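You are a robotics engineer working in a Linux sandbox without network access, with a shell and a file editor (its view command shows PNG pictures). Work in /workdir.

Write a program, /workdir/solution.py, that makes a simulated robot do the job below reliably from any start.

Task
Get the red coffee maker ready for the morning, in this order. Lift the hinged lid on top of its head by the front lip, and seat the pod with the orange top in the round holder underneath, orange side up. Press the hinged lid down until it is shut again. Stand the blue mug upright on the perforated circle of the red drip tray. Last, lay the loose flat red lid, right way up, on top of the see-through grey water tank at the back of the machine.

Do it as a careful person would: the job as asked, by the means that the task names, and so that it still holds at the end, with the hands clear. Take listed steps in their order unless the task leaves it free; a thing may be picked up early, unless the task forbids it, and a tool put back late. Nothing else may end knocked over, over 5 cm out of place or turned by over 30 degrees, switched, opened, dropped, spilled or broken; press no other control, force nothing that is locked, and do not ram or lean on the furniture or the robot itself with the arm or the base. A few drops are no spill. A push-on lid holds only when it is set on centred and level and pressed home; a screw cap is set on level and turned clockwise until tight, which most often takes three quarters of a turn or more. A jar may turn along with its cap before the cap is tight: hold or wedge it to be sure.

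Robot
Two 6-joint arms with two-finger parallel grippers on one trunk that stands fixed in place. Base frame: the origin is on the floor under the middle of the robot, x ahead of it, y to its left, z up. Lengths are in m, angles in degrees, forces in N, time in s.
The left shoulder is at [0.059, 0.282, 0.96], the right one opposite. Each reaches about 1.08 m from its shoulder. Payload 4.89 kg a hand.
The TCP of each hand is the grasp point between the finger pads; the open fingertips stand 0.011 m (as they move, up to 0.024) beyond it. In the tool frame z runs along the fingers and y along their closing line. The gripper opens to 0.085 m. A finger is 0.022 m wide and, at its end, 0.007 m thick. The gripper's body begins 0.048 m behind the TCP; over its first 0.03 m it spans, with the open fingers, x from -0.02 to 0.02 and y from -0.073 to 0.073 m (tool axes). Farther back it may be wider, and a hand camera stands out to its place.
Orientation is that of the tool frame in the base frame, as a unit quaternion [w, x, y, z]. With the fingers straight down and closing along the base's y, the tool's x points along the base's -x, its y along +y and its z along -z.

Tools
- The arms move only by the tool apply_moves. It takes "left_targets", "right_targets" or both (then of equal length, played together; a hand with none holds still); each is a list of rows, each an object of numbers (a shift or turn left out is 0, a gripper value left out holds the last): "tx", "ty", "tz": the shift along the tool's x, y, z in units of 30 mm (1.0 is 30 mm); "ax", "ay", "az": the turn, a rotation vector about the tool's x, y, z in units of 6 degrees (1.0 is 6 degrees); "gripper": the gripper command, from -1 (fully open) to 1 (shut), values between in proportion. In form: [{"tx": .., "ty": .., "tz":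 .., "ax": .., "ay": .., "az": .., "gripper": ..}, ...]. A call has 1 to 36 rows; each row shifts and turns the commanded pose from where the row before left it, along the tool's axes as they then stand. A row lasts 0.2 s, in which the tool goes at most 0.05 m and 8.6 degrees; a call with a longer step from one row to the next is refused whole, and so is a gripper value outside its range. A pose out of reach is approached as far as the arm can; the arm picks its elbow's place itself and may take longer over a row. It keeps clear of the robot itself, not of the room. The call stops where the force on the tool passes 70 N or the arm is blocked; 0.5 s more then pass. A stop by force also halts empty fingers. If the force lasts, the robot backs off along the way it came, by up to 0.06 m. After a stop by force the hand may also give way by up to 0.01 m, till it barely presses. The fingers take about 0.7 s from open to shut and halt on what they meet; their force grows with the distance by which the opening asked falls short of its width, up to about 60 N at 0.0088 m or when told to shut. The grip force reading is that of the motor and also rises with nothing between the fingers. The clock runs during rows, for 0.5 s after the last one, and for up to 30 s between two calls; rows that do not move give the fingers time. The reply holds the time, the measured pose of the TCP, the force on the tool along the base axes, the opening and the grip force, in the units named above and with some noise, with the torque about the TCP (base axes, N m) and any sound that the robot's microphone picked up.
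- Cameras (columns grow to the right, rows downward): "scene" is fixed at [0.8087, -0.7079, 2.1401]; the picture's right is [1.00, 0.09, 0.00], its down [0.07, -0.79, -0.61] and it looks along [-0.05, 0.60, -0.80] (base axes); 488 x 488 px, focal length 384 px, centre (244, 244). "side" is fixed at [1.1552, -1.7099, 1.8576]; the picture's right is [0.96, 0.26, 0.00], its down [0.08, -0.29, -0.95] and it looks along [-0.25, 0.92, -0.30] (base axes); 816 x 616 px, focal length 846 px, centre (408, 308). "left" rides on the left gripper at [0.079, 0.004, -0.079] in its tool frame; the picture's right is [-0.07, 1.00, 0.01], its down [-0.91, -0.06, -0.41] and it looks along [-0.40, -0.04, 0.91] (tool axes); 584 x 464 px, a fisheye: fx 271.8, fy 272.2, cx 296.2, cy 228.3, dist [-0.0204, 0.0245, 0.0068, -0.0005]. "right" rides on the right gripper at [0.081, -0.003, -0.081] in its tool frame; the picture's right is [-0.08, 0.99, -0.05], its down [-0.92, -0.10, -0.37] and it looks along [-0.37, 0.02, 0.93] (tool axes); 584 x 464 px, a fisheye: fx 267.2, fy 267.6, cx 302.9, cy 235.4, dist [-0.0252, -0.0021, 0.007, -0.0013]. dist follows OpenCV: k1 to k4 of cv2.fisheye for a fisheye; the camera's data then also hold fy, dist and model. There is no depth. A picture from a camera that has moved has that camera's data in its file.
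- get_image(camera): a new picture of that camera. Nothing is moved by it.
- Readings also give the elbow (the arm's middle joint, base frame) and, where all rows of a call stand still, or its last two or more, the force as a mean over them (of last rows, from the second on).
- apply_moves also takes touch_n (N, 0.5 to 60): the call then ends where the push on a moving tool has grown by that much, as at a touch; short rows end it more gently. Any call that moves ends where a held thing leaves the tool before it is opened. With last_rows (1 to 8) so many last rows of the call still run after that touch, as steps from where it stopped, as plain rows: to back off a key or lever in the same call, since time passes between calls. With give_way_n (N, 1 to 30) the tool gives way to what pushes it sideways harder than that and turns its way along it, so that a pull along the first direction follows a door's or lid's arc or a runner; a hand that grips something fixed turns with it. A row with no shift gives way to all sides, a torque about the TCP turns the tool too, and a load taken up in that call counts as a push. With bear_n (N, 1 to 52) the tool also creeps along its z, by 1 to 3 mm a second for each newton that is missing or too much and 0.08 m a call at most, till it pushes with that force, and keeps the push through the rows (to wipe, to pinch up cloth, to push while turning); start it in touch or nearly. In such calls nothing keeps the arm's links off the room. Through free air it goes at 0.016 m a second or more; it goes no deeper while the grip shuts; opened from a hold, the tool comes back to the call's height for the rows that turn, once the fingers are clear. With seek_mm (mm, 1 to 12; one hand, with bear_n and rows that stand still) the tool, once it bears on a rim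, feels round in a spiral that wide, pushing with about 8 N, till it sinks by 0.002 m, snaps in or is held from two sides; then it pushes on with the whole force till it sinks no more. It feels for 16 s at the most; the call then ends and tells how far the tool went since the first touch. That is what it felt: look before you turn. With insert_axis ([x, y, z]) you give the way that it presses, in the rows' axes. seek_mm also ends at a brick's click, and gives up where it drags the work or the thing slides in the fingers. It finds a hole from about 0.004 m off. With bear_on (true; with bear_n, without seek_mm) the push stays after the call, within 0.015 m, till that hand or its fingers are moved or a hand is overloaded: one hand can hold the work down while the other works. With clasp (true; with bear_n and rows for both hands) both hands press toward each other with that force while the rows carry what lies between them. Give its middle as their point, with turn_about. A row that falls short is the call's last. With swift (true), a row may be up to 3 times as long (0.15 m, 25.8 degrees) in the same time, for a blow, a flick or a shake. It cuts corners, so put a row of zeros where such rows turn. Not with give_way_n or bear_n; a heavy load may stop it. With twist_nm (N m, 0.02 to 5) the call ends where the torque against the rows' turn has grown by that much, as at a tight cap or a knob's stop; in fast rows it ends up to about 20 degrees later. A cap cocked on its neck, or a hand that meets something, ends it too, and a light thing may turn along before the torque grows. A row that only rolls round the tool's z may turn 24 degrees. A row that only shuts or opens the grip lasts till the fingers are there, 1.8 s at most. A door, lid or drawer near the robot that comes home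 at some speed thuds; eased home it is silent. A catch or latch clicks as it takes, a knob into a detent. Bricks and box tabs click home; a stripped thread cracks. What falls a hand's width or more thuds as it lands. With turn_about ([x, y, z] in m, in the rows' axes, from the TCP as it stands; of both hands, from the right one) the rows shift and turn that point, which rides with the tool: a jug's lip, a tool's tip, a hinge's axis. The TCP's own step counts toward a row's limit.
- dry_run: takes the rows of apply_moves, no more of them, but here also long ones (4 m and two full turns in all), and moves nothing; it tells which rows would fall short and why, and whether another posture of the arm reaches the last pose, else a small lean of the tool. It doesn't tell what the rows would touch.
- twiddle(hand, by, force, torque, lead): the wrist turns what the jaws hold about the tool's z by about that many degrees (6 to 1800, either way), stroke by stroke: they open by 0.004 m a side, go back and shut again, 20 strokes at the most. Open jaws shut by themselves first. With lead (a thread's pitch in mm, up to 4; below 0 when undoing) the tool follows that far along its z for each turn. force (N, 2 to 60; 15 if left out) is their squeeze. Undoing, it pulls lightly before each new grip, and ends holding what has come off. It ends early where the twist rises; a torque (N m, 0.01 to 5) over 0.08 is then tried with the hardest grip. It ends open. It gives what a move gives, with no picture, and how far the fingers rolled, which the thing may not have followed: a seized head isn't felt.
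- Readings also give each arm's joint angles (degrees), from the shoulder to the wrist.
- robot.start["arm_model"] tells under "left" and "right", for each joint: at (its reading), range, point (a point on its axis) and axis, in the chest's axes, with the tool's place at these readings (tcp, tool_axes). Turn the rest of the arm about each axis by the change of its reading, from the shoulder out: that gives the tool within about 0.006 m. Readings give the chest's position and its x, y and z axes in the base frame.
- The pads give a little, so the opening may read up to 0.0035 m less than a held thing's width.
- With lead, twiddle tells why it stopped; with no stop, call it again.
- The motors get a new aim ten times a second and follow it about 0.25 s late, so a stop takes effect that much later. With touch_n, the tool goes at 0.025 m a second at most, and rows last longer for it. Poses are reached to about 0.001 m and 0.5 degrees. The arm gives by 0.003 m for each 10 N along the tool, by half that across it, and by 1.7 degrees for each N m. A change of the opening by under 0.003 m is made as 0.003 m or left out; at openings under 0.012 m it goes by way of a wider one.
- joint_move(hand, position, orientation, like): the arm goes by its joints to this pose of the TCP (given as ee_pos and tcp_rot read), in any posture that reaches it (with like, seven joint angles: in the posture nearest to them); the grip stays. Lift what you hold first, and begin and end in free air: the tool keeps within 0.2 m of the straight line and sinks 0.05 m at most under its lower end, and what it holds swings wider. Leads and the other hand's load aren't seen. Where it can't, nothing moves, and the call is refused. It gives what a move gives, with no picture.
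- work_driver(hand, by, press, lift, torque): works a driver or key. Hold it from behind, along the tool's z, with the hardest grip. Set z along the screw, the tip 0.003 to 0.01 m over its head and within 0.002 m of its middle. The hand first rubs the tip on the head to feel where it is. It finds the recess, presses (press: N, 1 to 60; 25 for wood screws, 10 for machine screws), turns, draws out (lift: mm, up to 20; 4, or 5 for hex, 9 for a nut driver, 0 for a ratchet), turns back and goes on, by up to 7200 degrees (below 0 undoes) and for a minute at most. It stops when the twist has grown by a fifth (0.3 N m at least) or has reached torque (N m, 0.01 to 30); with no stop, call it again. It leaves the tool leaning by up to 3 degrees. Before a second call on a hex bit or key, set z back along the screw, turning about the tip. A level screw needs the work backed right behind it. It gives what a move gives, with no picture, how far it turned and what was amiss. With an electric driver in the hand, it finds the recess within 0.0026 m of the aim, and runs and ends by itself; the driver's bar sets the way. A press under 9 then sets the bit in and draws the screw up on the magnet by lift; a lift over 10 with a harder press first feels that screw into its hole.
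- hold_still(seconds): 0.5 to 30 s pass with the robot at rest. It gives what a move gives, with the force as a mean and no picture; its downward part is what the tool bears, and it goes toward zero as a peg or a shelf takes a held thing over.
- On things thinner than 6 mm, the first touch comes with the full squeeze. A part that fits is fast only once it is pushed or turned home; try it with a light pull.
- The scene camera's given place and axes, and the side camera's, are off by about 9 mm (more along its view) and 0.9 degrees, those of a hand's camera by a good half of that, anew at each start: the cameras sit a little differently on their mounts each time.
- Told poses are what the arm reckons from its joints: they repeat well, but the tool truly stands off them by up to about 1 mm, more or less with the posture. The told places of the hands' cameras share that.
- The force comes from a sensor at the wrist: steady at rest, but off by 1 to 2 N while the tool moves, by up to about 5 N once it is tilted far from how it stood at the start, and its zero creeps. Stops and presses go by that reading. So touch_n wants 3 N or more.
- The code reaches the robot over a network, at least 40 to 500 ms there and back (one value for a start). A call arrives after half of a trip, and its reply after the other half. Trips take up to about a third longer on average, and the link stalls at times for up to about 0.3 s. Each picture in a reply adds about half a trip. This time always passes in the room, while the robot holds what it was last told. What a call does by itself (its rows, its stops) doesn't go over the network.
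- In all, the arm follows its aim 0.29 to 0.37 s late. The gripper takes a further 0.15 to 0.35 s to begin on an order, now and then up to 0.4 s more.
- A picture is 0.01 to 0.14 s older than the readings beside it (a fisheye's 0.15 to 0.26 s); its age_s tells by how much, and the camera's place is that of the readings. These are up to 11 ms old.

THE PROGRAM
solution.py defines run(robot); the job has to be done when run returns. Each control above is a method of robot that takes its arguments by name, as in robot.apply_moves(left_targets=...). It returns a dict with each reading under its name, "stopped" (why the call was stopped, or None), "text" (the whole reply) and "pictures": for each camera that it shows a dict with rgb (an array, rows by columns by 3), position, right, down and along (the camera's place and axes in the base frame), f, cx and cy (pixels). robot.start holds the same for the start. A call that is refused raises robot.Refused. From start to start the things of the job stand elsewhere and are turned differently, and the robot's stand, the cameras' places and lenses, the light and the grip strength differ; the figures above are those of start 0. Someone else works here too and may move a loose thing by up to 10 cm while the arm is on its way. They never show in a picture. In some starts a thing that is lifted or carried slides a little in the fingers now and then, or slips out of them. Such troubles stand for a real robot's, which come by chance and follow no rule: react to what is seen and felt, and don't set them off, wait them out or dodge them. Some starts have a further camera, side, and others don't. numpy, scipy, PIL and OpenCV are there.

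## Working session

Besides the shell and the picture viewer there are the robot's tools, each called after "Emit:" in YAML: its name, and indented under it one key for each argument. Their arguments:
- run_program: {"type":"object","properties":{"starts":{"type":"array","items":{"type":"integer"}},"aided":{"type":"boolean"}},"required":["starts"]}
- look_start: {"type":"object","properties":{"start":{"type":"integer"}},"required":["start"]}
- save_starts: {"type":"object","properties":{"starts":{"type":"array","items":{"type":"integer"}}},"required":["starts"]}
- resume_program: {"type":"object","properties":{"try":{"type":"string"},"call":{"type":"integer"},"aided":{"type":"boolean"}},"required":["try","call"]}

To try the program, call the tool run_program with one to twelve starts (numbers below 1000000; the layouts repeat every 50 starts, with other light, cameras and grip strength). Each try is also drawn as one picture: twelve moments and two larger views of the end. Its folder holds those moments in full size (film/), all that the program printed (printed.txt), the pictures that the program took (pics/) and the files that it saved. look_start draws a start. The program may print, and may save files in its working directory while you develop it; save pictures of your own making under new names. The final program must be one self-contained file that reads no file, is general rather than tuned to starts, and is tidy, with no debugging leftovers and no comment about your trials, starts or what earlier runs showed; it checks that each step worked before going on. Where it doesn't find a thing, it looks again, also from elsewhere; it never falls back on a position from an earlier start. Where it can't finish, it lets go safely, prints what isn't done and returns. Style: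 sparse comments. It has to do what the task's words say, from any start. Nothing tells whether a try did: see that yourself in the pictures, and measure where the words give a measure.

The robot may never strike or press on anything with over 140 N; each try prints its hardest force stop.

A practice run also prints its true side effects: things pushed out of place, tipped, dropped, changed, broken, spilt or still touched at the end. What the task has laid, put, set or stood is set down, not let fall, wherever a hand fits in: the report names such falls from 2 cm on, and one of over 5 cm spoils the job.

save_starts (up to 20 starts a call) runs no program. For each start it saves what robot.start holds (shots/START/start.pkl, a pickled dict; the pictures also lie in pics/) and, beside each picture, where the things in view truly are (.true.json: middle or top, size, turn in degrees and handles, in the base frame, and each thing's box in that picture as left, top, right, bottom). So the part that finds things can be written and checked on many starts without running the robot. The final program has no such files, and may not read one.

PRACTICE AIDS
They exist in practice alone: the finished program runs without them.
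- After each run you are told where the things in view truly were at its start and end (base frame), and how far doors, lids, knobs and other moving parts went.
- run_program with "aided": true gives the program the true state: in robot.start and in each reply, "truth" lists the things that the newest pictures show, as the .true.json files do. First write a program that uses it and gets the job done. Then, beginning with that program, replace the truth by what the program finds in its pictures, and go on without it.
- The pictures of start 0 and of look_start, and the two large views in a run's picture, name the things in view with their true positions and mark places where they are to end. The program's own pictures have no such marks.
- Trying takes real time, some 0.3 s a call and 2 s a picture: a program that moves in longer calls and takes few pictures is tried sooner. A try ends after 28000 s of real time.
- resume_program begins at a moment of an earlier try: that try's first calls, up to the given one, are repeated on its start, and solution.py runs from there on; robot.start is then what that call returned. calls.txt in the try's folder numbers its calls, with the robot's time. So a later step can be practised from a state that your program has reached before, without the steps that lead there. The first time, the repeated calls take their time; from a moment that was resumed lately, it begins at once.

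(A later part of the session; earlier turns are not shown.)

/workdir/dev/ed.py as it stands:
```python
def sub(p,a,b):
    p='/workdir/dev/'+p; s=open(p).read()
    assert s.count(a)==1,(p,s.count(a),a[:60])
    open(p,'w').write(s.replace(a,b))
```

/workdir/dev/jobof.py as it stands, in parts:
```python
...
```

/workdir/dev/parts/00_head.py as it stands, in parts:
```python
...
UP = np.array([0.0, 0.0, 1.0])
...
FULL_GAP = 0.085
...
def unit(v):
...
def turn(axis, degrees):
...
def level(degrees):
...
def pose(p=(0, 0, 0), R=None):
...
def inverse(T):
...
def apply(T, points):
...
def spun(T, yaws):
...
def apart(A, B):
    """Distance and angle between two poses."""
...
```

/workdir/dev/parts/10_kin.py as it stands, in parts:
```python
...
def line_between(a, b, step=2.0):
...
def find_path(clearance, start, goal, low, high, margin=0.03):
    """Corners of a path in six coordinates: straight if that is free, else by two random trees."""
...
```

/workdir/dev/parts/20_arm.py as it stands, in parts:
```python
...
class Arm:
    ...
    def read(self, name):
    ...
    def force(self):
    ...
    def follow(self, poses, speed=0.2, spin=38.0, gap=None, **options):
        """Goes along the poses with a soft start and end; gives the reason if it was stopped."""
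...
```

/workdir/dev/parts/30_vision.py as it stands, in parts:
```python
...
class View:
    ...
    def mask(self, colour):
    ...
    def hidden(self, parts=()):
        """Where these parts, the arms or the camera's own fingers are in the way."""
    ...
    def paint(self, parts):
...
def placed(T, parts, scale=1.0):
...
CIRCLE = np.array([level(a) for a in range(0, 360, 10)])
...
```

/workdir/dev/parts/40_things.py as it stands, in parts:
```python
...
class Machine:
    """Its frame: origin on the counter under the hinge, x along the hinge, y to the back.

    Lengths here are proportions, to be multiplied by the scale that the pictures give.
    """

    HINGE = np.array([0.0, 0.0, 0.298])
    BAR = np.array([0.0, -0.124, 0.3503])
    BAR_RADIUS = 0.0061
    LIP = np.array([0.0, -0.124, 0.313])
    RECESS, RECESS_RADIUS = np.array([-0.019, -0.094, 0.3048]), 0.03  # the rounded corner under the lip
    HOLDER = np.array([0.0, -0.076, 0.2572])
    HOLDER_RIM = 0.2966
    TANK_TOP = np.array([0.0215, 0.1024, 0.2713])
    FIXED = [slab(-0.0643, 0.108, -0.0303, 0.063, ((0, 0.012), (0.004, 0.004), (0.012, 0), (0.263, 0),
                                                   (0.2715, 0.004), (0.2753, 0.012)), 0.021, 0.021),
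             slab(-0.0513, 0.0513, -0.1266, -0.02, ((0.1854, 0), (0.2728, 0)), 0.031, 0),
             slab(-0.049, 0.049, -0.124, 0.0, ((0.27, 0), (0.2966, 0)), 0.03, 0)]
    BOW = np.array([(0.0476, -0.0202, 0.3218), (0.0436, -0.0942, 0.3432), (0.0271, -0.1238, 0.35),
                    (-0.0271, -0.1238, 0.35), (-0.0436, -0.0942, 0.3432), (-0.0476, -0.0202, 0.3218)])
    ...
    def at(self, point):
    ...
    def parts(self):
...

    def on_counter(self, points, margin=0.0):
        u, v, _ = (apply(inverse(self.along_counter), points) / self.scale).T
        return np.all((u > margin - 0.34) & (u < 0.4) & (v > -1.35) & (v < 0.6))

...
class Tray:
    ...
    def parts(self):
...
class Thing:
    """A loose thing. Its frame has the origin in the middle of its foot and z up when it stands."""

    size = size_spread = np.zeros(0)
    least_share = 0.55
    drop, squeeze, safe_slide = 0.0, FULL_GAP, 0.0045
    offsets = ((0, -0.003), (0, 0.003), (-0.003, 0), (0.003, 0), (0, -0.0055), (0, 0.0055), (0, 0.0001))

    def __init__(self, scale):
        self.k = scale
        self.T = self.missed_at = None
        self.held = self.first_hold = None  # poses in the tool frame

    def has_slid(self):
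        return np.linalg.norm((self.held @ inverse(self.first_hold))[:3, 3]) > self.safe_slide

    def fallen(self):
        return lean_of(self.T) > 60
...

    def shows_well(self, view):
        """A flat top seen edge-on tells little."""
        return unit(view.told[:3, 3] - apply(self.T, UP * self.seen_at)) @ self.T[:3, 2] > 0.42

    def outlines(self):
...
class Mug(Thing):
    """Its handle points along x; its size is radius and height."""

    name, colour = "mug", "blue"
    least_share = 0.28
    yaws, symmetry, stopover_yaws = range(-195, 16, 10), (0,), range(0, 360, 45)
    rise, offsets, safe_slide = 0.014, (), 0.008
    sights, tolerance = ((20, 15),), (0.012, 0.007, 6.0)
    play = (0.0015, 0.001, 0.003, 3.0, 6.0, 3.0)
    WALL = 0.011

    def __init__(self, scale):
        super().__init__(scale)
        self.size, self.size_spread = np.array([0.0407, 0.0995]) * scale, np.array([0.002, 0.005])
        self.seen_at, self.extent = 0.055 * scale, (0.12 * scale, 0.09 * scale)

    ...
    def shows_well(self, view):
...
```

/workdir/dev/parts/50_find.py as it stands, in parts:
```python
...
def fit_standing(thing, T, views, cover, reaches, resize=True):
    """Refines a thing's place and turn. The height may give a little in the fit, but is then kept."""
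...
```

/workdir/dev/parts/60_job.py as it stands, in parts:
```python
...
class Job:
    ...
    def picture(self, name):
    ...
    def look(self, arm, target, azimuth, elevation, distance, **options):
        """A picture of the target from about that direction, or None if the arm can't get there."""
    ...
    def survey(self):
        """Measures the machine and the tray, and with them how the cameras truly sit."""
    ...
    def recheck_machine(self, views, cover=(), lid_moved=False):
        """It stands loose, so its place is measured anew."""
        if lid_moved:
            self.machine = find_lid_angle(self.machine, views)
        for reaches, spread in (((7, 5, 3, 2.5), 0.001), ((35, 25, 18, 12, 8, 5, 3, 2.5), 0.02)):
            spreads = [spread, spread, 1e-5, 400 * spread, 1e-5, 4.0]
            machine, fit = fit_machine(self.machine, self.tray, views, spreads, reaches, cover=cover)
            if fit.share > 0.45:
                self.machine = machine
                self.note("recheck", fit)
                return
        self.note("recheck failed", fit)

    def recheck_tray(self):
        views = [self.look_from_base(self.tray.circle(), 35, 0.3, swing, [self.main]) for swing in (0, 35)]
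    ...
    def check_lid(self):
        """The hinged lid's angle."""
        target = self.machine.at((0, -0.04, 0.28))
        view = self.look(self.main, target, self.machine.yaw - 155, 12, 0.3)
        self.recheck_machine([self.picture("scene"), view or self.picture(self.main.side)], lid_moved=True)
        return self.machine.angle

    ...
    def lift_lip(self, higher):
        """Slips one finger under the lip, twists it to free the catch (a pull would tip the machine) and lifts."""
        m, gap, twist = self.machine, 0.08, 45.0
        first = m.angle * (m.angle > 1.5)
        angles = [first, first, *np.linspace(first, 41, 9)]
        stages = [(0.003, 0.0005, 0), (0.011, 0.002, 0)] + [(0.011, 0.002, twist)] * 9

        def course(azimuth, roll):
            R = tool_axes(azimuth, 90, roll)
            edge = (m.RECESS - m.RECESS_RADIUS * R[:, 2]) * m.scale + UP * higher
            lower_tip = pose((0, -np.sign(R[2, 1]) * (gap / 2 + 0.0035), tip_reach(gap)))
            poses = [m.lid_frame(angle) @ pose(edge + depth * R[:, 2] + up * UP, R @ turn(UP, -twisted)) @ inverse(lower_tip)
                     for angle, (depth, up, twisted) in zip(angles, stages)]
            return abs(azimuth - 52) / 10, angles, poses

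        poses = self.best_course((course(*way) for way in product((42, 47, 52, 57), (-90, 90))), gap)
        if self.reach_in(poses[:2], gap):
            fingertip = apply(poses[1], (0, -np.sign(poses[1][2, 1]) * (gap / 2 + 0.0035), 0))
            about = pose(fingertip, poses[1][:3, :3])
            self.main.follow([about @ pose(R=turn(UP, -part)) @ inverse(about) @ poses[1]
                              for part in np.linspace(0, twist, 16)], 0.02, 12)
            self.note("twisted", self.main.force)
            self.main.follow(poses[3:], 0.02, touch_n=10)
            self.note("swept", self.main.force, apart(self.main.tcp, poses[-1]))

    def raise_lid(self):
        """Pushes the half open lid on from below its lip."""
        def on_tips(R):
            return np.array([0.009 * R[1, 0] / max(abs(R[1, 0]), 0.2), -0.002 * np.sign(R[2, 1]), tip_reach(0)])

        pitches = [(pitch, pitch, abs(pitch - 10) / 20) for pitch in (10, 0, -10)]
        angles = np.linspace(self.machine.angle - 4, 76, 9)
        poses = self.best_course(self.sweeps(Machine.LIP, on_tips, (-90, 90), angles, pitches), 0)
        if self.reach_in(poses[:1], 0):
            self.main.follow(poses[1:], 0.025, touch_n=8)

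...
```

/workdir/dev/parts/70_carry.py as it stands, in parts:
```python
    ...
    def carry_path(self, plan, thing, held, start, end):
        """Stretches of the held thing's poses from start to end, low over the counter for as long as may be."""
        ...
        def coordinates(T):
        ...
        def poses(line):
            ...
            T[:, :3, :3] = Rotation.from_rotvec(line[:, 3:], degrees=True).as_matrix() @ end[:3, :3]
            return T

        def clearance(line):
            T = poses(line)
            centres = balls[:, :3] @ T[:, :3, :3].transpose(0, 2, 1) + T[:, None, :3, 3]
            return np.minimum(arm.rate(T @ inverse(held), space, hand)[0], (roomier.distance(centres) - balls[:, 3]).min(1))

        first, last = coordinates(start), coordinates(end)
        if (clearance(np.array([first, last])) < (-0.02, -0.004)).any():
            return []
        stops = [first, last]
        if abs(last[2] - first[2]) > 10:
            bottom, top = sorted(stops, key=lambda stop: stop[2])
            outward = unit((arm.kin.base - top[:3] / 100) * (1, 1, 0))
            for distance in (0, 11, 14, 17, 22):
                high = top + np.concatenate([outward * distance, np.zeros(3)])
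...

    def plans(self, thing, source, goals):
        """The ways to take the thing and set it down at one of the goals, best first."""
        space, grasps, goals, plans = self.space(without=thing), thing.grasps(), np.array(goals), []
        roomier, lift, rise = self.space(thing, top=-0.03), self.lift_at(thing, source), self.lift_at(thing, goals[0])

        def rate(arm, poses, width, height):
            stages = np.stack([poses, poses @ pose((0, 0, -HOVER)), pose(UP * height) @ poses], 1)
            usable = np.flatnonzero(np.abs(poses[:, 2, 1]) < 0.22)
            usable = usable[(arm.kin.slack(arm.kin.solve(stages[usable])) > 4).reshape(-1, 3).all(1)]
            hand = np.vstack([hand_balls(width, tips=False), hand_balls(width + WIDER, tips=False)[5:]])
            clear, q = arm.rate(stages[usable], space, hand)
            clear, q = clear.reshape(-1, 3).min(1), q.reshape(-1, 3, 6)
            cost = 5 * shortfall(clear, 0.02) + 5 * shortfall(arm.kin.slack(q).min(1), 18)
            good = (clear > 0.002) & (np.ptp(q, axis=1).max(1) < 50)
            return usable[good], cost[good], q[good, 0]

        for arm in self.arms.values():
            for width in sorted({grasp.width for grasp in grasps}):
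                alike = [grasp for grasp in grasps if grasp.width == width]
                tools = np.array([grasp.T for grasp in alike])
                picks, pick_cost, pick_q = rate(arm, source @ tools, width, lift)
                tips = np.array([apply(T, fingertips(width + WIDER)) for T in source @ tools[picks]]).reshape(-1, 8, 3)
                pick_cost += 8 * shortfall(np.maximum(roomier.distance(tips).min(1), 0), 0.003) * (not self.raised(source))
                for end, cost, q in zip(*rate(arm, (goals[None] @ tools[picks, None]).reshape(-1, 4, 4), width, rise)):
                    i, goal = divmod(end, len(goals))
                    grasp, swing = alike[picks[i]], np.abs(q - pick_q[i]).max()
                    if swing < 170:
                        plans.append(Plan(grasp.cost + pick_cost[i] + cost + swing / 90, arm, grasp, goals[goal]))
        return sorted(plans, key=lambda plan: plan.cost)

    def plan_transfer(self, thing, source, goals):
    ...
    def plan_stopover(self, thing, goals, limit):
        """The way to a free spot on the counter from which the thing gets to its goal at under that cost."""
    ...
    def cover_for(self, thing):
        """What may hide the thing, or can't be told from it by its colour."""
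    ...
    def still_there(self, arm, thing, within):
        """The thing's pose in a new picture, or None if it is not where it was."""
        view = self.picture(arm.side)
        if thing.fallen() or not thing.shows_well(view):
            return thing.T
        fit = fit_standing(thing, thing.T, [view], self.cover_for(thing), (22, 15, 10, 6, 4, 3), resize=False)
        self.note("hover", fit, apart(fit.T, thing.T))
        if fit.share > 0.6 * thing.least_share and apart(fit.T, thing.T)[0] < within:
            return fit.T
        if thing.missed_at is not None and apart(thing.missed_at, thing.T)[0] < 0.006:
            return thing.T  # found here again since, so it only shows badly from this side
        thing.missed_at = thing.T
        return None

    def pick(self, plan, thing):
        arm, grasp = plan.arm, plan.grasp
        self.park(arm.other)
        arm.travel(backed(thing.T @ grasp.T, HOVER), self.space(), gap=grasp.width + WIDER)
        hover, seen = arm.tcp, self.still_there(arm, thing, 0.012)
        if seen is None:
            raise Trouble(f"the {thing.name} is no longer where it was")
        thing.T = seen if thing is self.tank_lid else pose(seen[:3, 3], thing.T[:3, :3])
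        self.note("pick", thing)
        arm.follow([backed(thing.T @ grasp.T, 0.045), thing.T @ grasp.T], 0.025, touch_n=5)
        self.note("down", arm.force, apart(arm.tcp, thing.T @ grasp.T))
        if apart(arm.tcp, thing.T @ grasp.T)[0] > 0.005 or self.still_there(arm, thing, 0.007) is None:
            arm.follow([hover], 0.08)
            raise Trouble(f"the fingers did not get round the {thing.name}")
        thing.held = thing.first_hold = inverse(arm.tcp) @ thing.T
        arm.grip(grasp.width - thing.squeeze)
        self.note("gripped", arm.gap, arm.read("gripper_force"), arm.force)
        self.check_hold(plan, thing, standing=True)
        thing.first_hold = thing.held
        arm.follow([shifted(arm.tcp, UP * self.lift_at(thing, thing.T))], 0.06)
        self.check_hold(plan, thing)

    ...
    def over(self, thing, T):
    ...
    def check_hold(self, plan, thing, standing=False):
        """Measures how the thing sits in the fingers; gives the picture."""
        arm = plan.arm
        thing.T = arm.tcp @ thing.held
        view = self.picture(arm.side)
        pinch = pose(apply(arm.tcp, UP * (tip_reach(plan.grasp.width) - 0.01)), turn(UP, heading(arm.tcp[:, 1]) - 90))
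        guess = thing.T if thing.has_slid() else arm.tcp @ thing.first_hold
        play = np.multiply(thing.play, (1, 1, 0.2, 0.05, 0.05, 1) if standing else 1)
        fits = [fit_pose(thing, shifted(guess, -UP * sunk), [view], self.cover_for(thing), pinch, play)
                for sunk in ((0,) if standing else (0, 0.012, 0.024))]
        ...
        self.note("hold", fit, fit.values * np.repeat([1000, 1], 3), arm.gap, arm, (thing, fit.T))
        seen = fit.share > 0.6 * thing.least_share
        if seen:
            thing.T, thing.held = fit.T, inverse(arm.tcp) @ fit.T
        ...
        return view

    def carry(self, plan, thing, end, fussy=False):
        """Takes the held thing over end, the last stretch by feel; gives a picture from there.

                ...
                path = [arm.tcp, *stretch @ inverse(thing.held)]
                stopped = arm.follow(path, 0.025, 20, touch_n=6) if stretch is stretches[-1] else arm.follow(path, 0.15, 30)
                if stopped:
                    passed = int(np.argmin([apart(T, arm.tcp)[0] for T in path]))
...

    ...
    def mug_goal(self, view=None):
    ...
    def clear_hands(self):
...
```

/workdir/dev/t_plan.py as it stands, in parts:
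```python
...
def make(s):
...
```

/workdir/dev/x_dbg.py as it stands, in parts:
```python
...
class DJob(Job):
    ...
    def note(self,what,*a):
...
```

```bash
cd /workdir/dev; python3 t_path.py 038_start108 038_start102 038_start104 038_start105 038_start109; cat parts/10_kin.py | sed -n 95,186p
```

```text
038_start108 0.92 
pod 90s[-19,-24,2] 92s[-19,-24,4] 96s[-16,-18,2]
pod 122s[-16,-18,2] 124s[-16,-18,4] 129s[-18,-28,4]
pod 169s[-19,-27,2] 171s[-19,-27,4] 174s[-15,-27,4] 176s[-13,-28,4] 179s[-11,-28,4]
pod 209s[-11,-28,2] 210s[-11,-28,4] 213s[-15,-15,5] 215s[-16,-3,4] 220s[-42,5,-89]
038_start102 0.91 
pod 107s[-15,-29,2] 110s[-15,-29,4] 113s[-17,-15,4] 116s[-19,-3,4] 121s[-19,9,2]
pod 351s[-19,9,2] 354s[-19,9,4] 358s[-16,-4,3] 361s[-13,-16,5] 364s[-8,-22,5] 369s[-2,-26,4]
pod 414s[-4,-26,2] 417s[-4,-26,4] 421s[-10,-29,4] 424s[-15,-33,4] 428s[-18,-36,4]
pod 464s[-18,-36,2] 466s[-18,-36,4] 469s[-19,-25,4] 472s[-19,-13,4] 475s[-20,-3,4] 478s[-20,-3,19] 482s[-20,-3,31] 485s[-10,-5,31] 490s[-3,-6,31]
tank lid 642s[-1,-36,1] 644s[-2,-36,3] 648s[-9,-28,4] 651s[-17,-15,7] 654s[-19,-3,5] 658s[-16,8,3] 661s[-16,8,15] 664s[-16,8,27] 669s[-78,-7,-80]
038_start104 1.03 
pod 118s[-13,-32,2] 121s[-13,-32,4] 124s[-16,-18,4] 128s[-17,-7,4] 131s[-17,-7,20] 135s[-17,-7,34] 143s[-3,-7,34]
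tank lid 308s[2,-44,1] 310s[2,-44,3] 317s[-4,-52,3]
tank lid 350s[-4,-51,1] 353s[-4,-51,3] 360s[-8,-45,1]
tank lid 384s[-8,-45,1] 387s[-8,-45,3] 393s[-12,-29,19] 397s[-17,-14,36] 400s[-12,-4,41] 404s[-3,3,38] 412s[7,9,30]
038_start105 0.91 
pod 105s[-16,-34,2] 107s[-16,-34,4] 110s[-16,-22,4] 112s[-16,-12,4] 115s[-16,-2,4] 118s[-16,-2,18] 120s[-16,-2,31] 128s[-3,-6,31]
tank lid 259s[-1,-38,1] 261s[-1,-38,3] 265s[-4,-36,3]
tank lid 297s[-4,-37,1] 299s[-4,-36,3] 303s[-11,-25,3] 305s[-19,-14,3] 308s[-20,-1,3] 310s[-16,10,3] 313s[-16,10,15] 316s[-16,10,27] 318s[-5,9,29] 324s[6,8,27]
038_start109 0.99 
pod 110s[-14,-35,2] 112s[-14,-35,4] 115s[-15,-23,4] 117s[-16,-14,4] 120s[-17,-4,4] 122s[-17,-4,19] 125s[-17,-4,33] 127s[-10,-6,33] 132s[-3,-7,33]
tank lid
tank lid 288s[4,-40,1] 290s[5,-40,3] 295s[-4,-39,3]
tank lid 325s[-4,-39,1] 327s[-4,-39,3] 331s[-13,-26,3] 334s[-21,-13,3] 336s[-21,-2,3] 339s[-16,8,3] 341s[-16,8,17] 344s[-16,8,29] 346s[-6,10,31] 353s[6,8,29]
def fingertips(gap):
    """Corners of the fingers' outer sides."""
    return np.array([(x, side * (gap / 2 + thick), tip_reach(gap) - behind) for x in (-0.011, 0.011) for side in (-1, 1)
                     for thick, behind in ((0.007, 0), (0.014, 0.025))])


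def hand_balls(gap, tips=True):
    """Gripper and camera as balls (x, y, z, radius) in the tool frame."""
    half, tip = gap / 2, tip_reach(gap)
    balls = [(0, 0, -0.11, 0.041), (0, 0.018, -0.08, 0.03), (0, -0.018, -0.08, 0.03),
             (0.086, 0, -0.094, 0.029), (0.055, 0, -0.11, 0.018)]
    for s in (-1, 1):
        balls += [(0, s * (0.039 + 0.4 * half), -0.06, 0.02), (0, s * (half + 0.021), tip - 0.053, 0.014)]
        balls += [(x, s * (half + 0.0077), tip - 0.047, 0.01) for x in (-0.012, 0.012)]
        if tips:
            balls += [(0, s * (half + 0.004), tip - behind, 0.012) for behind in (0.01, 0.027)]
    return np.array(balls)


class Space:
    """Boxes, with rounded upright edges, to keep clear of."""

    def __init__(self):
        self.boxes, self.extra = [], 0.0

    def add(self, T, low, high, radius=0.0, scale=1.0):
        low, high, radius = np.array(low) * scale - self.extra, np.array(high) * scale + self.extra, radius * scale
        self.boxes.append((inverse(T @ pose((low + high) / 2)), (high - low) / 2 - (radius, radius, 0), radius))

    def distance(self, points):
        def outside(a, b):
            return np.hypot(np.maximum(a, 0), np.maximum(b, 0)) + np.minimum(np.maximum(a, b), 0)

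        flat = points.reshape(-1, 3)
        best = np.full(len(flat), 9.0)
        for into, half, radius in self.boxes:
            x, y, z = (np.abs(apply(into, flat)) - half).T
            best = np.minimum(best, outside(outside(x, y) - radius, z))
        return best.reshape(points.shape[:-1])


def line_between(a, b, step=2.0):
    n = max(1, int(np.ceil(np.abs((b - a) * (1, 1, 0.8, 0.45, 0.4, 0.25)).max() / step)))
    return a + np.linspace(0, 1, n + 1)[:, None] * (b - a)


def find_path(clearance, start, goal, low, high, margin=0.03):
    """Corners of a path in six coordinates: straight if that is free, else by two random trees."""
    ends = np.minimum(clearance(np.array([start, goal])) - 0.003, margin)

    def free_part(a, b):
        line = line_between(a, b, 1.2)
        need = np.minimum(ends[0] + 0.001 * np.abs(line - start).max(1), ends[1] + 0.001 * np.abs(line - goal).max(1))
        blocked = np.flatnonzero(clearance(line) < np.minimum(need, margin))
        return (line[max(blocked[0] - 2, 0)], False) if len(blocked) else (b, True)

    def grow(tree, target):
        near = int(np.argmin([np.abs(q - target).sum() for q, _ in tree]))
        reached, whole = free_part(tree[near][0], target)
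        tree.append((reached, near))
        return reached, whole

    def branch(tree):
        nodes, i = [], len(tree) - 1
        while i is not None:
            nodes.append(tree[i][0])
            i = tree[i][1]
        return nodes

    if free_part(start, goal)[1]:
        return [start, goal]
    rng = np.random.default_rng(1)
    trees = [(start, None)], [(goal, None)]
    for i in range(500):
        sample = start + rng.random() * (goal - start) + rng.normal(size=6) * (high - low) * min(0.06 + 0.002 * i, 0.25)
        reached, _ = grow(trees[i % 2], np.clip(sample, low, high))
        if grow(trees[1 - i % 2], reached)[1]:
            break
    else:
        return None
    path = branch(trees[0])[::-1] + branch(trees[1])[1:]
    for _ in range(50):
        if len(path) < 3:
            break
        i, j = np.sort(rng.choice(len(path) - 1, 2, replace=False))
        a, b = (path[n] + rng.random() * (path[n + 1] - path[n]) for n in (i, j))
        if free_part(path[i], path[j + 1])[1]:
            path = path[:i + 1] + path[j + 1:]
        elif free_part(a, b)[1]:
            path = path[:i + 1] + [a, b] + path[j + 1:]
    return path
```

```bash
cd /workdir/dev; cat > t_slips.py <<'E'
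import glob,re
tot={}
for d in sorted(glob.glob('/workdir/runs/0[3-9]?_start*')):
    try: L=open(d+'/log.txt').read().split('\n')
    except: continue
    out=[];last=0;name=None
    for l in L:
        h=re.search(r'\] plan (pod|mug|tank lid)',l)
        if h: name=h[1]; last=0; tot[name]=tot.get(name,0)+1
        if '] hold' in l and 'SLID' in l:
            v=float(l.split('SLID ')[1].split()[0])
            if v>last+2: out.append(f"{name} {v:.0f}mm/{re.search(r'lean \S+/(\S+)',l)[1]}"); last=v
    if out: print(d.split('/')[-1],out)
print(tot)
E
sed -i "s|{re.search(r'lean \\\\S+/(\\\\S+)',l)\[1\]}|{l.split('lean ')[1].split()[0]}|" t_slips.py; python3 t_slips.py
```

```text
030_start11 ['mug 3mm/3.3/3', 'mug 6mm/2.6/2', 'tank lid 6mm/0.4/0', 'tank lid 6mm/2.1/1']
030_start13 ['pod 127mm/0.2/82']
031_start18 ['pod 6mm/81.2/82', 'pod 27mm/82.3/82']
032_start17 ['pod 52mm/68.8/0']
032_start19 ['pod 2mm/0.4/0']
033_start18 ['mug 4mm/1.8/3', 'mug 6mm/1.3/2', 'tank lid 6mm/0.7/1']
033_start24 ['mug 3mm/5.8/5', 'tank lid 4mm/1.2/1']
033_start26 ['tank lid 4mm/0.3/1']
034_start29 ['mug 5mm/2.8/3']
034_start31 ['mug 6mm/5.2/5', 'tank lid 36mm/5.8/0', 'tank lid 22mm/2.9/0', 'tank lid 23mm/7.3/0', 'tank lid 7mm/0.8/0']
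035_start17 ['mug 5mm/3.7/4', 'tank lid 6mm/0.5/0', 'tank lid 49mm/1.1/0']
037_start92 ['mug 4mm/3.5/3', 'mug 20mm/19.9/0', 'mug 29mm/20.3/11', 'mug 41mm/13.5/25', 'mug 61923mm/13.2/116']
037_start97 ['tank lid 2mm/0.3/0']
038_start100 ['mug 5mm/2.4/2', 'mug 19mm/18.3/21', 'mug 26mm/10.2/13', 'mug 9mm/9.3/11', 'tank lid 18mm/2.5/0']
038_start102 ['pod 186mm/0.2/82', 'pod 17mm/63.8/27', 'tank lid 3mm/0.2/0', 'tank lid 1319mm/1.7/0']
038_start103 ['pod 11mm/0.3/29']
038_start104 ['tank lid 66mm/16.4/0']
038_start107 ['tank lid 4mm/1.0/1']
038_start108 ['pod 44mm/0.1/82', 'pod 1088mm/0.6/82']
038_start110 ['tank lid 43mm/1.8/0']
038_start92 ['tank lid 6mm/0.2/1', 'tank lid 26mm/2.4/0']
{'pod': 70, 'mug': 58, 'tank lid': 84}
```

```bash
cd /workdir/dev; cp -r parts parts_bak3; grep -c "carry stopped" ../runs/03*/log.txt | grep -v ":0"; cat > e1.py <<'E'
from ed import sub
# 1 lift_lip
sub('parts/40_things.py',"    RECESS, RECESS_RADIUS = np.array([-0.019, -0.094, 0.3048]), 0.03  # the rounded corner under the lip\n",
 "    RECESS = np.array([-0.028, -0.102, 0.3068])  # under the lip, where the head is solid below\n")
sub('parts/60_job.py','''        m, gap, twist = self.machine, 0.08, 45.0
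''','''        m, arm, gap, twist = self.machine, self.main, 0.08, 45.0
''')
sub('parts/60_job.py','''        stages = [(0.003, 0.0005, 0), (0.011, 0.002, 0)] + [(0.011, 0.002, twist)] * 9
''','''        stages = [(-0.013, -0.0015, 0), (0, 0, 0)] + [(0, 0, twist)] * 9
''')
sub('parts/60_job.py','''            edge = (m.RECESS - m.RECESS_RADIUS * R[:, 2]) * m.scale + UP * higher
''','''            tip = m.RECESS * m.scale + level(azimuth - 90) * 0.011 + UP * higher
''')
sub('parts/60_job.py','pose(edge + depth','pose(tip + depth')
s=open('parts/60_job.py').read()
a=s.index("            self.main.follow([about @ pose(R=turn(UP, -part))"); b=s.index("    def raise_lid")
s=s[:a]+'''            twisting = [T @ inverse(about) @ poses[1] for T in spun(about, np.linspace(0, -twist, 16))]
            unloaded = arm.force[2]
            arm.follow(twisting, 0.02, 12)
            self.note("twisted", arm.force)
            caught = arm.force[2] < unloaded - 7.5 or arm.follow(poses[3:], 0.02, touch_n=10)
            self.note("swept", arm.force, apart(arm.tcp, poses[-1]))
            if caught and apart(arm.tcp, twisting[-1])[0] < 0.02:
                self.note("PUT untwist")
                arm.follow(twisting[::-1], 0.02, 12)

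'''+s[b:]
open('parts/60_job.py','w').write(s)
sub('parts/60_job.py','''        """It stands loose, so its place is measured anew."""''','''        """It stands loose, so its place is measured anew; tells whether it was found."""''')
sub('parts/60_job.py','''                self.note("recheck", fit)
                return
        self.note("recheck failed", fit)
''','''                self.note("recheck", fit)
                return True
        self.note("recheck failed", fit)
        return False
''')
sub('parts/60_job.py','''        target = self.machine.at((0, -0.04, 0.28))
        view = self.look(self.main, target, self.machine.yaw - 155, 12, 0.3)
        self.recheck_machine([self.picture("scene"), view or self.picture(self.main.side)], lid_moved=True)
''','''        before = self.machine
        view = self.look(self.main, before.at((0, -0.04, 0.28)), before.yaw - 155, 12, 0.3)
        views = [self.picture("scene"), view or self.picture(self.main.side)]
        if not self.recheck_machine(views, lid_moved=True) or apart(before.T, self.machine.T)[0] > 0.012:
            self.note("PUT resurvey")
            self.clear_hands()
            self.survey()
''')
# 2 presence
sub('parts/40_things.py','''    def shows_well(self, view):
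        """A flat top seen edge-on tells little."""
        return unit(view.told[:3, 3] - apply(self.T, UP * self.seen_at)) @ self.T[:3, 2] > 0.42
''','''    def facing(self, view):
        """How squarely the view meets its coloured face, from 0 (edge-on) to 1."""
        return unit(view.told[:3, 3] - apply(self.T, UP * self.seen_at)) @ self.T[:3, 2]
''')
sub('parts/40_things.py','''    def shows_well(self, view):
        return True
''','''    def facing(self, view):
        return 1.0
''')
sub('parts/70_carry.py','''        if thing.fallen() or not thing.shows_well(view):
            return thing.T
        fit = fit_standing(thing, thing.T, [view], self.cover_for(thing), (22, 15, 10, 6, 4, 3), resize=False)
        self.note("hover", fit, apart(fit.T, thing.T))
        if fit.share > 0.6 * thing.least_share and apart(fit.T, thing.T)[0] < within:
            return fit.T
''','''        if thing.fallen() or thing.facing(view) < 0.22:
            return thing.T
        if thing.facing(view) < 0.42:
            shown = view.paint(placed(thing.T, thing.parts(thing.size))) > view.hidden(self.cover_for(thing))
            if view.mask(thing.colour)[shown].sum() >= 0.15 * shown.sum():
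                return thing.T
        else:
            fit = fit_standing(thing, thing.T, [view], self.cover_for(thing), (22, 15, 10, 6, 4, 3), resize=False)
            self.note("hover", fit, apart(fit.T, thing.T))
            if fit.share > 0.6 * thing.least_share and apart(fit.T, thing.T)[0] < within:
                return fit.T
''')
# 3 lost sight
sub('parts/40_things.py','''        self.held = self.first_hold = None  # poses in the tool frame

    def has_slid(self):
        return np.linalg.norm(''','''        self.held = self.first_hold = None  # poses in the tool frame
        self.shares = []  # how much of its outline each picture of this hold showed

    def has_slid(self):
        turned_away = len(self.shares) > 1 and max(self.shares) > 0.6 and self.shares[-1] < 0.06
        return turned_away or np.linalg.norm(''')
sub('parts/70_carry.py','''        thing.held = thing.first_hold = inverse(arm.tcp) @ thing.T
''','''        thing.held = thing.first_hold = inverse(arm.tcp) @ thing.T
        thing.shares = []
''')
sub('parts/70_carry.py','''        seen = fit.share > 0.6 * thing.least_share
''','''        thing.shares.append(fit.share)
        seen = fit.share > 0.6 * thing.least_share
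''')
# 4 paths
sub('parts/40_things.py','''    def on_counter(self, points, margin=0.0):
''','''    def inland(self, points):
        """How far behind the counter's front edge they are."""
        return apply(inverse(self.along_counter), points)[..., 0] + 0.3 * self.scale

    def on_counter(self, points, margin=0.0):
''')
s=open('parts/70_carry.py').read()
a=s.index("        first, last = coordinates(start), coordinates(end)"); b=s.index("    def plans(self")
s=s[:a]+'''        def shafts(bottom, top):
            """Pairs (low, high) with a free way between them, near the top and far from the counter's edge first."""
            shifts = np.vstack([np.zeros(3)] + [CIRCLE[::2] * distance for distance in (11, 14, 17, 20, 23)])
            highs = top + np.pad(shifts, ((0, 0), (0, 3)))
            costs = np.linalg.norm(shifts, axis=1) - 200 * np.minimum(self.machine.inland(highs[:, :3] / 100), 0.21)
            highs, fall = highs[np.argsort(costs)], (bottom - top) * (0, 0, 1, 0, 0, 0)
            for part in np.linspace(1, 0, 12):
                highs = highs[clearance(highs + part * fall) > 0.024] if len(highs) else highs
            return [(high + fall, high) for high in highs[:2]]

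        def through(stops):
            lower, upper = np.min(stops, 0) - (15, 15, 0, 0, 0, 25), np.max(stops, 0) + (15, 15, 18, 0, 0, 25)
            stretches = []
            for a, b in zip(stops, stops[1:]):
                corners = find_path(clearance, a, b, lower, upper, 0.022)
                if corners is None:
                    return []
                line = np.vstack([line_between(c, d)[1:] for c, d in zip(corners, corners[1:])])
                stretches += np.array_split(poses(line), len(line) // 8 + 1)
            return stretches

        first, last = coordinates(start), coordinates(end)
        if (clearance(np.array([first, last])) < (-0.02, -0.004)).any():
            return []
        climb = last[2] - first[2]
        ways = shafts(first, last) if climb > 10 else [pair[::-1] for pair in shafts(last, first)] if climb < -10 else []
        return next(filter(None, (through([first, *way, last]) for way in (*ways, ()))), [])

'''+s[b:]
open('parts/70_carry.py','w').write(s)
sub('parts/70_carry.py','''                stopped = arm.follow(path, 0.025, 20, touch_n=6) if stretch is stretches[-1] else arm.follow(path, 0.15, 30)
''','''                felt = path[1:][-thing.steps_by_feel:] if stretch is stretches[-1] else []
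                free = path[1:len(path) - len(felt)]
                stopped = free and arm.follow(free, 0.15, 30) or felt and arm.follow(felt, 0.025, 20, touch_n=6)
''')
sub('parts/70_carry.py','the last stretch by feel','the last bit by feel')
sub('parts/40_things.py','''    drop, squeeze, safe_slide = 0.0, FULL_GAP, 0.0045
''','''    drop, squeeze, safe_slide, steps_by_feel = 0.0, FULL_GAP, 0.0045, 2
''')
sub('parts/40_things.py','''    rise, offsets, safe_slide = 0.014, (), 0.008
''','''    rise, offsets, safe_slide, steps_by_feel = 0.014, (), 0.008, 8
''')
E
python3 e1.py; cat > t_shaft.py <<'E'
from t_plan import *
def one(s):
    job=make(s); m=job.machine; out=f'{s} '
    for th,a,goal in ((job.pod,75.5,job.pod_goal),(job.tank_lid,0,job.tank_goal)):
        job.machine=Machine([*m.values[:5],a]); t0=time.time(); goals=spun(goal(None),th.yaws); src=th.T
        p=job.plan_transfer(th,th.T,goals)
        if p is None or p.cost>5.5:
            so=job.plan_stopover(th,goals,p.cost-2 if p else 99)
            if so: p=job.plan_transfer(th,so.goal,goals); src=so.goal
        if p:
            st=job.carry_path(p,th,inverse(p.grasp.T),job.over(th,src),job.over(th,p.goal))
            out+=f'| {p.cost:.1f} {time.time()-t0:.0f}s n{sum(map(len,st))} '+' '.join(','.join(map(str,np.round(apply(inverse(m.along_counter),x[-1][:3,3])*100).astype(int))) for x in st)
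        else: out+='| NONE'
        th.T=None; job.mug.T=job.mug_goal(None)@pose(R=turn(UP,-120))
    return out
if __name__=='__main__':
    with Pool(2) as p: print('\n'.join(p.map(one,list(map(int,sys.argv[1:])) or range(50))))
E
time python3 t_shaft.py $(seq 0 24)
```

```text
../runs/031_start18/log.txt:3
../runs/038_start100/log.txt:1
0 | 5.9 1s n26 -10,-19,2 -10,-19,17 -10,-19,31 -3,-7,31| 2.7 5s n52 -14,-24,3 -22,-9,4 -17,7,3 -10,21,2 -10,21,16 -10,21,28 -3,15,29 6,8,28
1 | 2.1 1s n29 -11,-28,2 -7,-20,2 -7,-20,16 -7,-20,31 -4,-13,31 -3,-7,31| 1.1 5s n60 -15,-34,2 -20,-19,2 -20,-4,2 -15,11,2 -10,25,2 -10,25,16 -10,25,28 -3,17,29 6,8,28
2 | 1.7 1s n25 -8,-23,2 -8,-23,17 -8,-23,29 -5,-14,29 -3,-6,29| 1.8 2s n51 -13,-24,5 -21,-11,6 -18,0,4 -13,11,3 -8,22,2 -8,22,14 -8,22,26 -1,14,27 6,8,26
3 | 3.1 0s n24 -9,-19,2 -9,-19,16 -9,-19,29 -3,-6,29| 1.5 3s n52 -18,-26,2 -19,-13,2 -18,0,2 -12,12,2 -6,24,2 -6,24,14 -6,24,27 0,15,27 6,8,27
4 | 2.0 0s n28 -7,-24,2 -7,-24,18 -7,-24,32 -5,-14,32 -3,-7,32| 5.5 7s n63 -8,-35,3 -18,-25,5 -23,-12,6 -20,1,5 -16,12,4 -11,24,2 -11,24,17 -11,24,29 -3,15,30 6,9,29
5 | 4.3 0s n26 -12,-26,2 -8,-19,2 -8,-19,17 -8,-19,29 -3,-6,29| 1.7 5s n55 -11,-24,10 -17,-11,16 -17,-1,15 -12,13,8 -6,24,2 -6,24,14 -6,24,26 -1,16,27 6,8,26
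6 | 2.7 1s n41 -18,-24,2 -16,-9,3 -13,3,2 -13,3,17 -13,3,32 -3,-7,32| 1.4 3s n57 -17,-25,6 -22,-12,10 -19,-1,8 -15,12,5 -9,25,2 -9,25,17 -9,25,29 -2,17,30 6,9,29
7 | 1.7 0s n22 -10,-18,2 -10,-18,17 -10,-18,29 -7,-13,29 -3,-6,29| 5.2 2s n47 -15,-19,15 -19,-6,13 -14,7,3 -10,21,2 -10,21,14 -10,21,26 -2,14,27 6,8,26
8 | 2.4 0s n23 -10,-18,2 -10,-18,17 -10,-18,29 -3,-6,29| 1.4 4s n49 -19,-21,5 -20,-5,9 -15,8,5 -9,21,2 -9,21,14 -9,21,27 -1,13,27 6,8,27
9 | 3.1 0s n28 -12,-22,2 -12,-22,16 -12,-22,31 -6,-13,31 -3,-7,31| 1.9 5s n54 -12,-26,9 -20,-14,15 -21,-2,14 -15,9,8 -9,21,2 -9,21,16 -9,21,28 -3,15,29 6,8,28
10 | 2.7 1s n41 -9,-19,6 -11,-6,7 -11,5,2 -11,5,17 -11,5,32 -9,-1,32 -3,-7,32| 1.5 3s n52 -17,-25,2 -22,-10,2 -19,2,2 -13,14,2 -13,14,17 -13,14,29 -3,11,30 6,9,29
11 | 2.1 0s n30 -10,-29,2 -7,-20,2 -7,-20,16 -7,-20,29 -5,-13,30 -3,-6,29| 3.0 1s n52 -12,-27,2 -24,-13,2 -18,0,2 -13,11,2 -8,22,2 -8,22,14 -8,22,27 -1,14,27 6,8,27
12 | 2.4 0s n25 -5,-21,2 -5,-21,16 -5,-21,31 -3,-7,31| 4.4 1s n50 -11,-28,6 -20,-18,11 -21,-6,8 -17,7,2 -17,7,16 -17,7,28 -5,10,30 6,8,28
13 | 2.6 1s n46 -14,-23,4 -13,-13,6 -12,-2,4 -11,8,2 -11,8,16 -11,8,31 -9,0,31 -3,-7,31| 1.3 4s n48 -20,-17,2 -19,-4,2 -15,8,2 -9,21,2 -9,21,16 -9,21,28 -1,14,29 6,8,28
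14 | 3.2 1s n42 -16,-15,4 -13,-2,3 -11,8,2 -11,8,16 -11,8,31 -9,0,31 -3,-7,31| 1.6 3s n54 -17,-26,2 -21,-11,2 -19,2,2 -15,13,2 -11,24,2 -11,24,16 -11,24,28 -3,16,29 6,8,28
15 | 2.4 0s n28 -9,-20,2 -9,-20,18 -9,-20,32 -6,-13,32 -3,-7,32| 6.5 2s n54 -10,-33,6 -19,-21,9 -22,-8,8 -17,7,2 -17,7,17 -17,7,29 -6,11,30 6,9,29
16 | 1.7 0s n25 -12,-20,2 -12,-20,17 -12,-20,29 -8,-13,29 -3,-6,29| 0.7 4s n52 -17,-22,7 -21,-9,12 -17,3,9 -13,14,6 -9,22,2 -9,22,14 -9,22,26 -1,14,27 6,8,26
17 | 2.1 0s n29 -13,-29,2 -12,-21,2 -12,-21,16 -12,-21,29 -8,-14,29 -3,-6,29| 3.0 2s n51 -13,-28,2 -23,-14,2 -20,-3,2 -15,9,2 -9,21,2 -9,21,14 -9,21,27 -1,13,27 6,8,27
18 | 2.7 1s n41 -16,-20,2 -18,-8,2 -11,4,2 -11,4,18 -11,4,32 -3,-7,32| 1.5 11s n54 -13,-24,11 -20,-14,17 -20,-2,16 -16,10,9 -12,22,2 -12,22,16 -12,22,29 -3,15,30 7,9,29
19 | 2.8 1s n41 -17,-17,2 -14,-3,2 -12,8,2 -12,8,17 -12,8,32 -9,-1,32 -3,-7,32| 1.6 4s n57 -12,-37,5 -19,-23,7 -22,-11,8 -18,3,5 -12,16,2 -12,16,17 -12,16,29 -3,12,30 6,9,29
20 | 3.1 0s n30 -13,-28,2 -7,-21,2 -7,-21,18 -7,-21,32 -4,-14,32 -3,-7,32| 1.7 3s n52 -18,-19,2 -23,-4,2 -16,12,2 -10,25,2 -10,25,17 -10,25,29 -2,17,30 6,9,29
21 | 3.0 0s n30 -7,-24,2 -7,-24,18 -7,-24,32 -5,-15,32 -3,-7,32| 1.6 3s n52 -18,-25,2 -22,-10,2 -19,3,2 -12,16,2 -12,16,17 -12,16,29 -3,12,30 6,9,29
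22 | 3.5 0s n31 -11,-32,2 -6,-24,2 -6,-24,17 -6,-24,32 -4,-15,32 -3,-7,32| 1.7 3s n52 -18,-27,2 -23,-11,2 -20,2,2 -12,15,2 -12,15,17 -12,15,29 -3,12,30 6,9,29
23 | 3.2 0s n29 -8,-30,2 -5,-23,2 -5,-23,17 -5,-23,29 -4,-15,29 -3,-6,29| 1.5 3s n55 -20,-24,2 -21,-10,2 -18,3,2 -12,15,2 -6,27,2 -6,27,14 -6,27,27 -2,17,27 6,8,27
24 | 2.8 0s n30 -13,-30,2 -11,-22,2 -11,-22,17 -11,-22,31 -6,-13,31 -3,-7,31| 1.5 3s n52 -16,-28,3 -20,-14,3 -20,-3,2 -16,8,2 -10,20,2 -10,20,16 -10,20,28 -2,13,29 6,8,28
real	0m56.191s
user	1m45.959s
sys	0m0.309s
```

```bash
cd /workdir/dev; cat > e1.py <<'E'
from ed import sub
sub('parts/70_carry.py','''            costs = np.linalg.norm(shifts, axis=1) - 200 * np.minimum(self.machine.inland(highs[:, :3] / 100), 0.21)
''','''            costs = np.linalg.norm(shifts, axis=1) + 200 * self.machine.exposure(highs[:, :3] / 100)
''')
sub('parts/70_carry.py','''"""Pairs (low, high) with a free way between them, near the top and far from the counter's edge first."""''','''"""The best places near the top for going straight up or down, as pairs (low, high)."""''')
sub('parts/40_things.py','''    def inland(self, points):
        """How far behind the counter's front edge they are."""
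        return apply(inverse(self.along_counter), points)[..., 0] + 0.3 * self.scale
''','''    def exposure(self, points):
        """How far they lie toward the counter's edge or behind the machine, where a dropped thing would be lost."""
        inland = apply(inverse(self.along_counter), points)[..., 0] + 0.3 * self.scale
        behind = apply(inverse(self.T), points)[..., 1] - self.TANK_TOP[1] * self.scale
        return np.maximum(0.21 - inland, 0) + 3 * np.maximum(behind, 0)
''')
E
python3 e1.py; time python3 t_shaft.py $(seq 25 49) | cut -c1-230; python3 t_plan.py l | paste - - - - -
```

```text
25 | 2.7 0s n31 -13,-31,2 -8,-23,2 -8,-23,18 -8,-23,32 -5,-15,32 -3,-7,32| 4.6 2s n58 -13,-30,4 -24,-17,6 -24,-8,6 -18,5,4 -11,18,2 -11,18,17 -11,18,29 -2,13,30 6,9,29
26 | 3.1 1s n37 -15,-22,2 -17,-11,2 -12,0,2 -12,0,17 -12,0,31 -3,-7,31| 1.6 3s n51 -17,-25,2 -21,-11,2 -19,1,2 -13,14,2 -13,14,16 -13,14,28 -3,11,29 6,8,28
27 | 2.1 0s n28 -14,-26,2 -10,-18,2 -10,-18,17 -10,-18,29 -7,-13,29 -3,-6,29| 5.1 1s n57 -11,-29,14 -16,-17,14 -17,-5,13 -17,1,3 -13,14,2 -13,14,14 -13,14,26 -3,10,27 6,8,26
28 | 2.9 0s n31 -14,-30,2 -9,-20,2 -9,-20,17 -9,-20,32 -7,-12,32 -3,-7,32| 1.5 3s n52 -17,-26,2 -20,-13,2 -20,1,2 -16,15,2 -16,15,17 -16,15,29 -5,11,30 6,9,29
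29 | 3.2 1s n49 -15,-29,2 -17,-15,2 -14,-3,2 -11,8,2 -11,8,18 -11,8,32 -9,-1,32 -3,-7,32| 1.9 3s n52 -17,-26,2 -22,-11,2 -19,2,2 -12,16,2 -12,16,17 -12,16,29 -3,12,30 6,9,29
30 | 2.9 0s n30 -15,-30,2 -11,-22,2 -11,-22,17 -11,-22,32 -6,-13,32 -3,-7,32| 1.4 3s n53 -19,-26,2 -23,-11,2 -20,3,2 -13,15,2 -13,15,17 -13,15,29 -3,11,30 6,9,29
31 | 3.9 0s n29 -14,-29,2 -12,-22,2 -12,-22,17 -12,-22,32 -6,-13,32 -3,-7,32| 1.6 3s n52 -21,-25,3 -22,-9,5 -18,4,4 -12,15,2 -12,15,17 -12,15,29 -3,11,30 6,9,29
32 | 3.1 0s n27 -6,-23,2 -6,-23,17 -6,-23,29 -4,-13,29 -3,-6,29| 1.4 3s n49 -16,-23,2 -21,-10,2 -18,3,2 -13,14,2 -13,14,14 -13,14,26 -4,11,27 6,8,26
33 | 3.0 2s n27 -12,-22,2 -12,-22,18 -12,-22,32 -6,-13,32 -3,-7,32| 1.6 3s n53 -18,-26,3 -23,-11,4 -19,2,3 -15,16,2 -15,16,17 -15,16,29 -4,12,30 6,9,29
34 | 6.0 2s n37 -12,-20,3 -16,-10,3 -12,-1,2 -12,-1,17 -12,-1,31 -10,-6,32 -3,-7,31| 2.9 3s n53 -17,-26,5 -20,-13,8 -19,-1,7 -13,13,2 -13,13,16 -13,13,29 -5,11,29 6,8,29
35 | 3.0 0s n23 -8,-19,2 -8,-19,16 -8,-19,30 -3,-6,30| 1.5 3s n49 -20,-24,2 -21,-11,2 -18,1,2 -14,12,2 -14,12,14 -14,12,27 -4,9,28 6,8,27
36 | 2.3 0s n24 -9,-19,2 -9,-19,17 -9,-19,29 -6,-13,29 -3,-6,29| 1.1 4s n47 -17,-23,2 -21,-10,2 -18,2,2 -14,13,2 -14,13,14 -14,13,26 -3,10,27 6,8,26
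37 | 3.4 0s n25 -9,-20,2 -9,-20,17 -9,-20,32 -6,-13,32 -3,-7,32| 1.6 3s n54 -17,-26,4 -21,-11,6 -19,4,6 -16,15,2 -16,15,17 -16,15,29 -5,11,30 6,9,29
38 | 2.1 0s n25 -9,-19,2 -9,-19,17 -9,-19,29 -6,-12,29 -3,-6,29| 3.9 1s n53 -14,-24,2 -22,-13,2 -18,0,2 -13,14,2 -13,14,14 -13,14,26 -4,10,27 6,8,26
39 | 2.7 0s n27 -7,-24,2 -7,-24,18 -7,-24,32 -4,-14,32 -3,-7,32| 1.5 3s n54 -21,-26,2 -22,-10,2 -20,4,2 -15,17,2 -15,17,17 -15,17,29 -4,12,30 6,9,29
40 | 1.8 0s n28 -14,-25,2 -12,-18,2 -12,-18,17 -12,-18,31 -7,-12,31 -3,-7,31| 1.1 4s n46 -19,-16,2 -21,-5,2 -17,6,2 -12,17,2 -12,17,16 -12,17,28 -3,13,29 6,8,28
41 | 3.0 0s n28 -8,-23,2 -8,-23,17 -8,-23,31 -5,-14,31 -3,-7,31| 1.5 3s n51 -18,-24,2 -22,-8,2 -17,4,2 -12,17,2 -12,17,16 -12,17,28 -3,12,29 6,8,28
42 | 3.0 0s n29 -13,-26,2 -11,-19,2 -11,-19,18 -11,-19,32 -7,-12,32 -3,-7,32| 1.7 3s n55 -21,-28,5 -21,-14,8 -20,-2,8 -17,7,6 -12,17,2 -12,17,17 -12,17,29 -3,12,30 6,9,29
43 | 5.9 1s n47 -16,-21,2 -18,-12,2 -15,-3,2 -11,8,2 -11,8,17 -11,8,32 -9,0,32 -3,-7,32| 1.9 3s n55 -17,-28,7 -21,-15,10 -21,-3,8 -17,6,4 -12,16,2 -12,16,17 -12,16,29 -3,12,30 6,9,29
44 | 3.5 0s n30 -14,-29,2 -10,-19,2 -10,-19,18 -10,-19,32 -3,-7,32| 1.9 3s n53 -17,-26,7 -21,-10,13 -19,3,8 -15,16,2 -15,16,17 -15,16,29 -5,12,30 6,9,29
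45 | 2.6 1s n45 -15,-24,4 -15,-14,6 -13,-2,4 -11,8,2 -11,8,16 -11,8,31 -9,0,31 -3,-7,31| 1.1 4s n45 -22,-19,6 -21,-8,4 -18,4,2 -13,15,2 -13,15,16 -13,15,28 -3,11,29 6,8,28
46 | 2.2 0s n28 -12,-27,2 -9,-19,2 -9,-19,17 -9,-19,29 -7,-13,29 -3,-6,29| 1.0 4s n48 -15,-23,2 -22,-10,2 -18,3,2 -13,13,2 -13,13,14 -13,13,26 -4,10,27 6,8,26
47 | 4.2 0s n28 -9,-20,2 -9,-20,17 -9,-20,31 -6,-13,31 -3,-7,31| 1.7 3s n49 -17,-26,2 -21,-13,2 -19,1,2 -13,13,2 -13,13,16 -13,13,28 -3,10,29 6,8,28
48 | 2.0 0s n24 -6,-20,2 -6,-20,17 -6,-20,29 -4,-13,29 -3,-6,29| 1.1 4s n47 -19,-15,2 -20,-4,2 -17,5,2 -13,16,2 -13,16,14 -13,16,26 -4,11,27 6,8,26
49 | 2.1 0s n26 -7,-20,2 -7,-20,17 -7,-20,31 -5,-13,31 -3,-7,31| 1.2 4s n57 -15,-36,2 -18,-22,2 -22,-9,2 -18,4,2 -12,17,2 -12,17,16 -12,17,29 -3,12,29 6,8,29
0: 0.8 0.9 1.9	1: 0.6 0.7 1.1	2: 0.6 0.7 1.0	3: 0.6 0.8 1.2	4: 0.2 0.7 1.2
5: 0.8 1.0 1.2	6: 0.9 1.0 1.2	7: 1.1 1.0 1.2	8: 0.6 0.8 1.2	9: 0.5 0.7 1.5
10: 1.1 1.0 1.2	11: 0.6 0.7 1.0	12: 0.1 0.0 2.5	13: 1.0 1.0 1.2	14: 0.6 0.8 1.2
15: 0.2 0.0 2.5	16: 1.1 1.0 1.2	17: 0.6 0.7 1.1	18: 1.2 1.0 1.2	19: 0.6 0.7 1.2
20: 1.2 1.0 1.5	21: 1.2 1.0 1.4	22: 0.7 0.9 1.5	23: 0.7 1.0 1.2	24: 0.6 0.7 1.2
25: 1.2 1.0 1.2	26: 1.1 1.0 1.5	27: 1.0 1.0 1.2	28: 0.7 0.8 1.2	29: 0.9 1.0 1.5
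30: 1.1 1.0 1.2	31: 1.2 1.0 1.2	32: 0.8 1.0 1.2	33: 1.0 1.0 1.2	34: 1.0 1.0 1.9
35: 0.6 0.8 1.2	36: 0.6 0.8 1.2	37: 1.1 1.0 1.2	38: 0.8 1.0 1.2	39: 0.9 1.0 1.2
40: 0.7 0.9 1.2	41: 1.2 1.0 1.2	42: 1.3 1.0 1.5	43: 1.2 1.0 1.5	44: 0.7 0.7 1.5
45: 1.3 1.0 1.2	46: 0.8 1.0 1.2	47: 1.2 1.0 1.5	48: 1.0 1.0 1.2	49: 1.1 1.0 1.2
real	0m45.119s
user	1m28.894s
sys	0m0.324s
```

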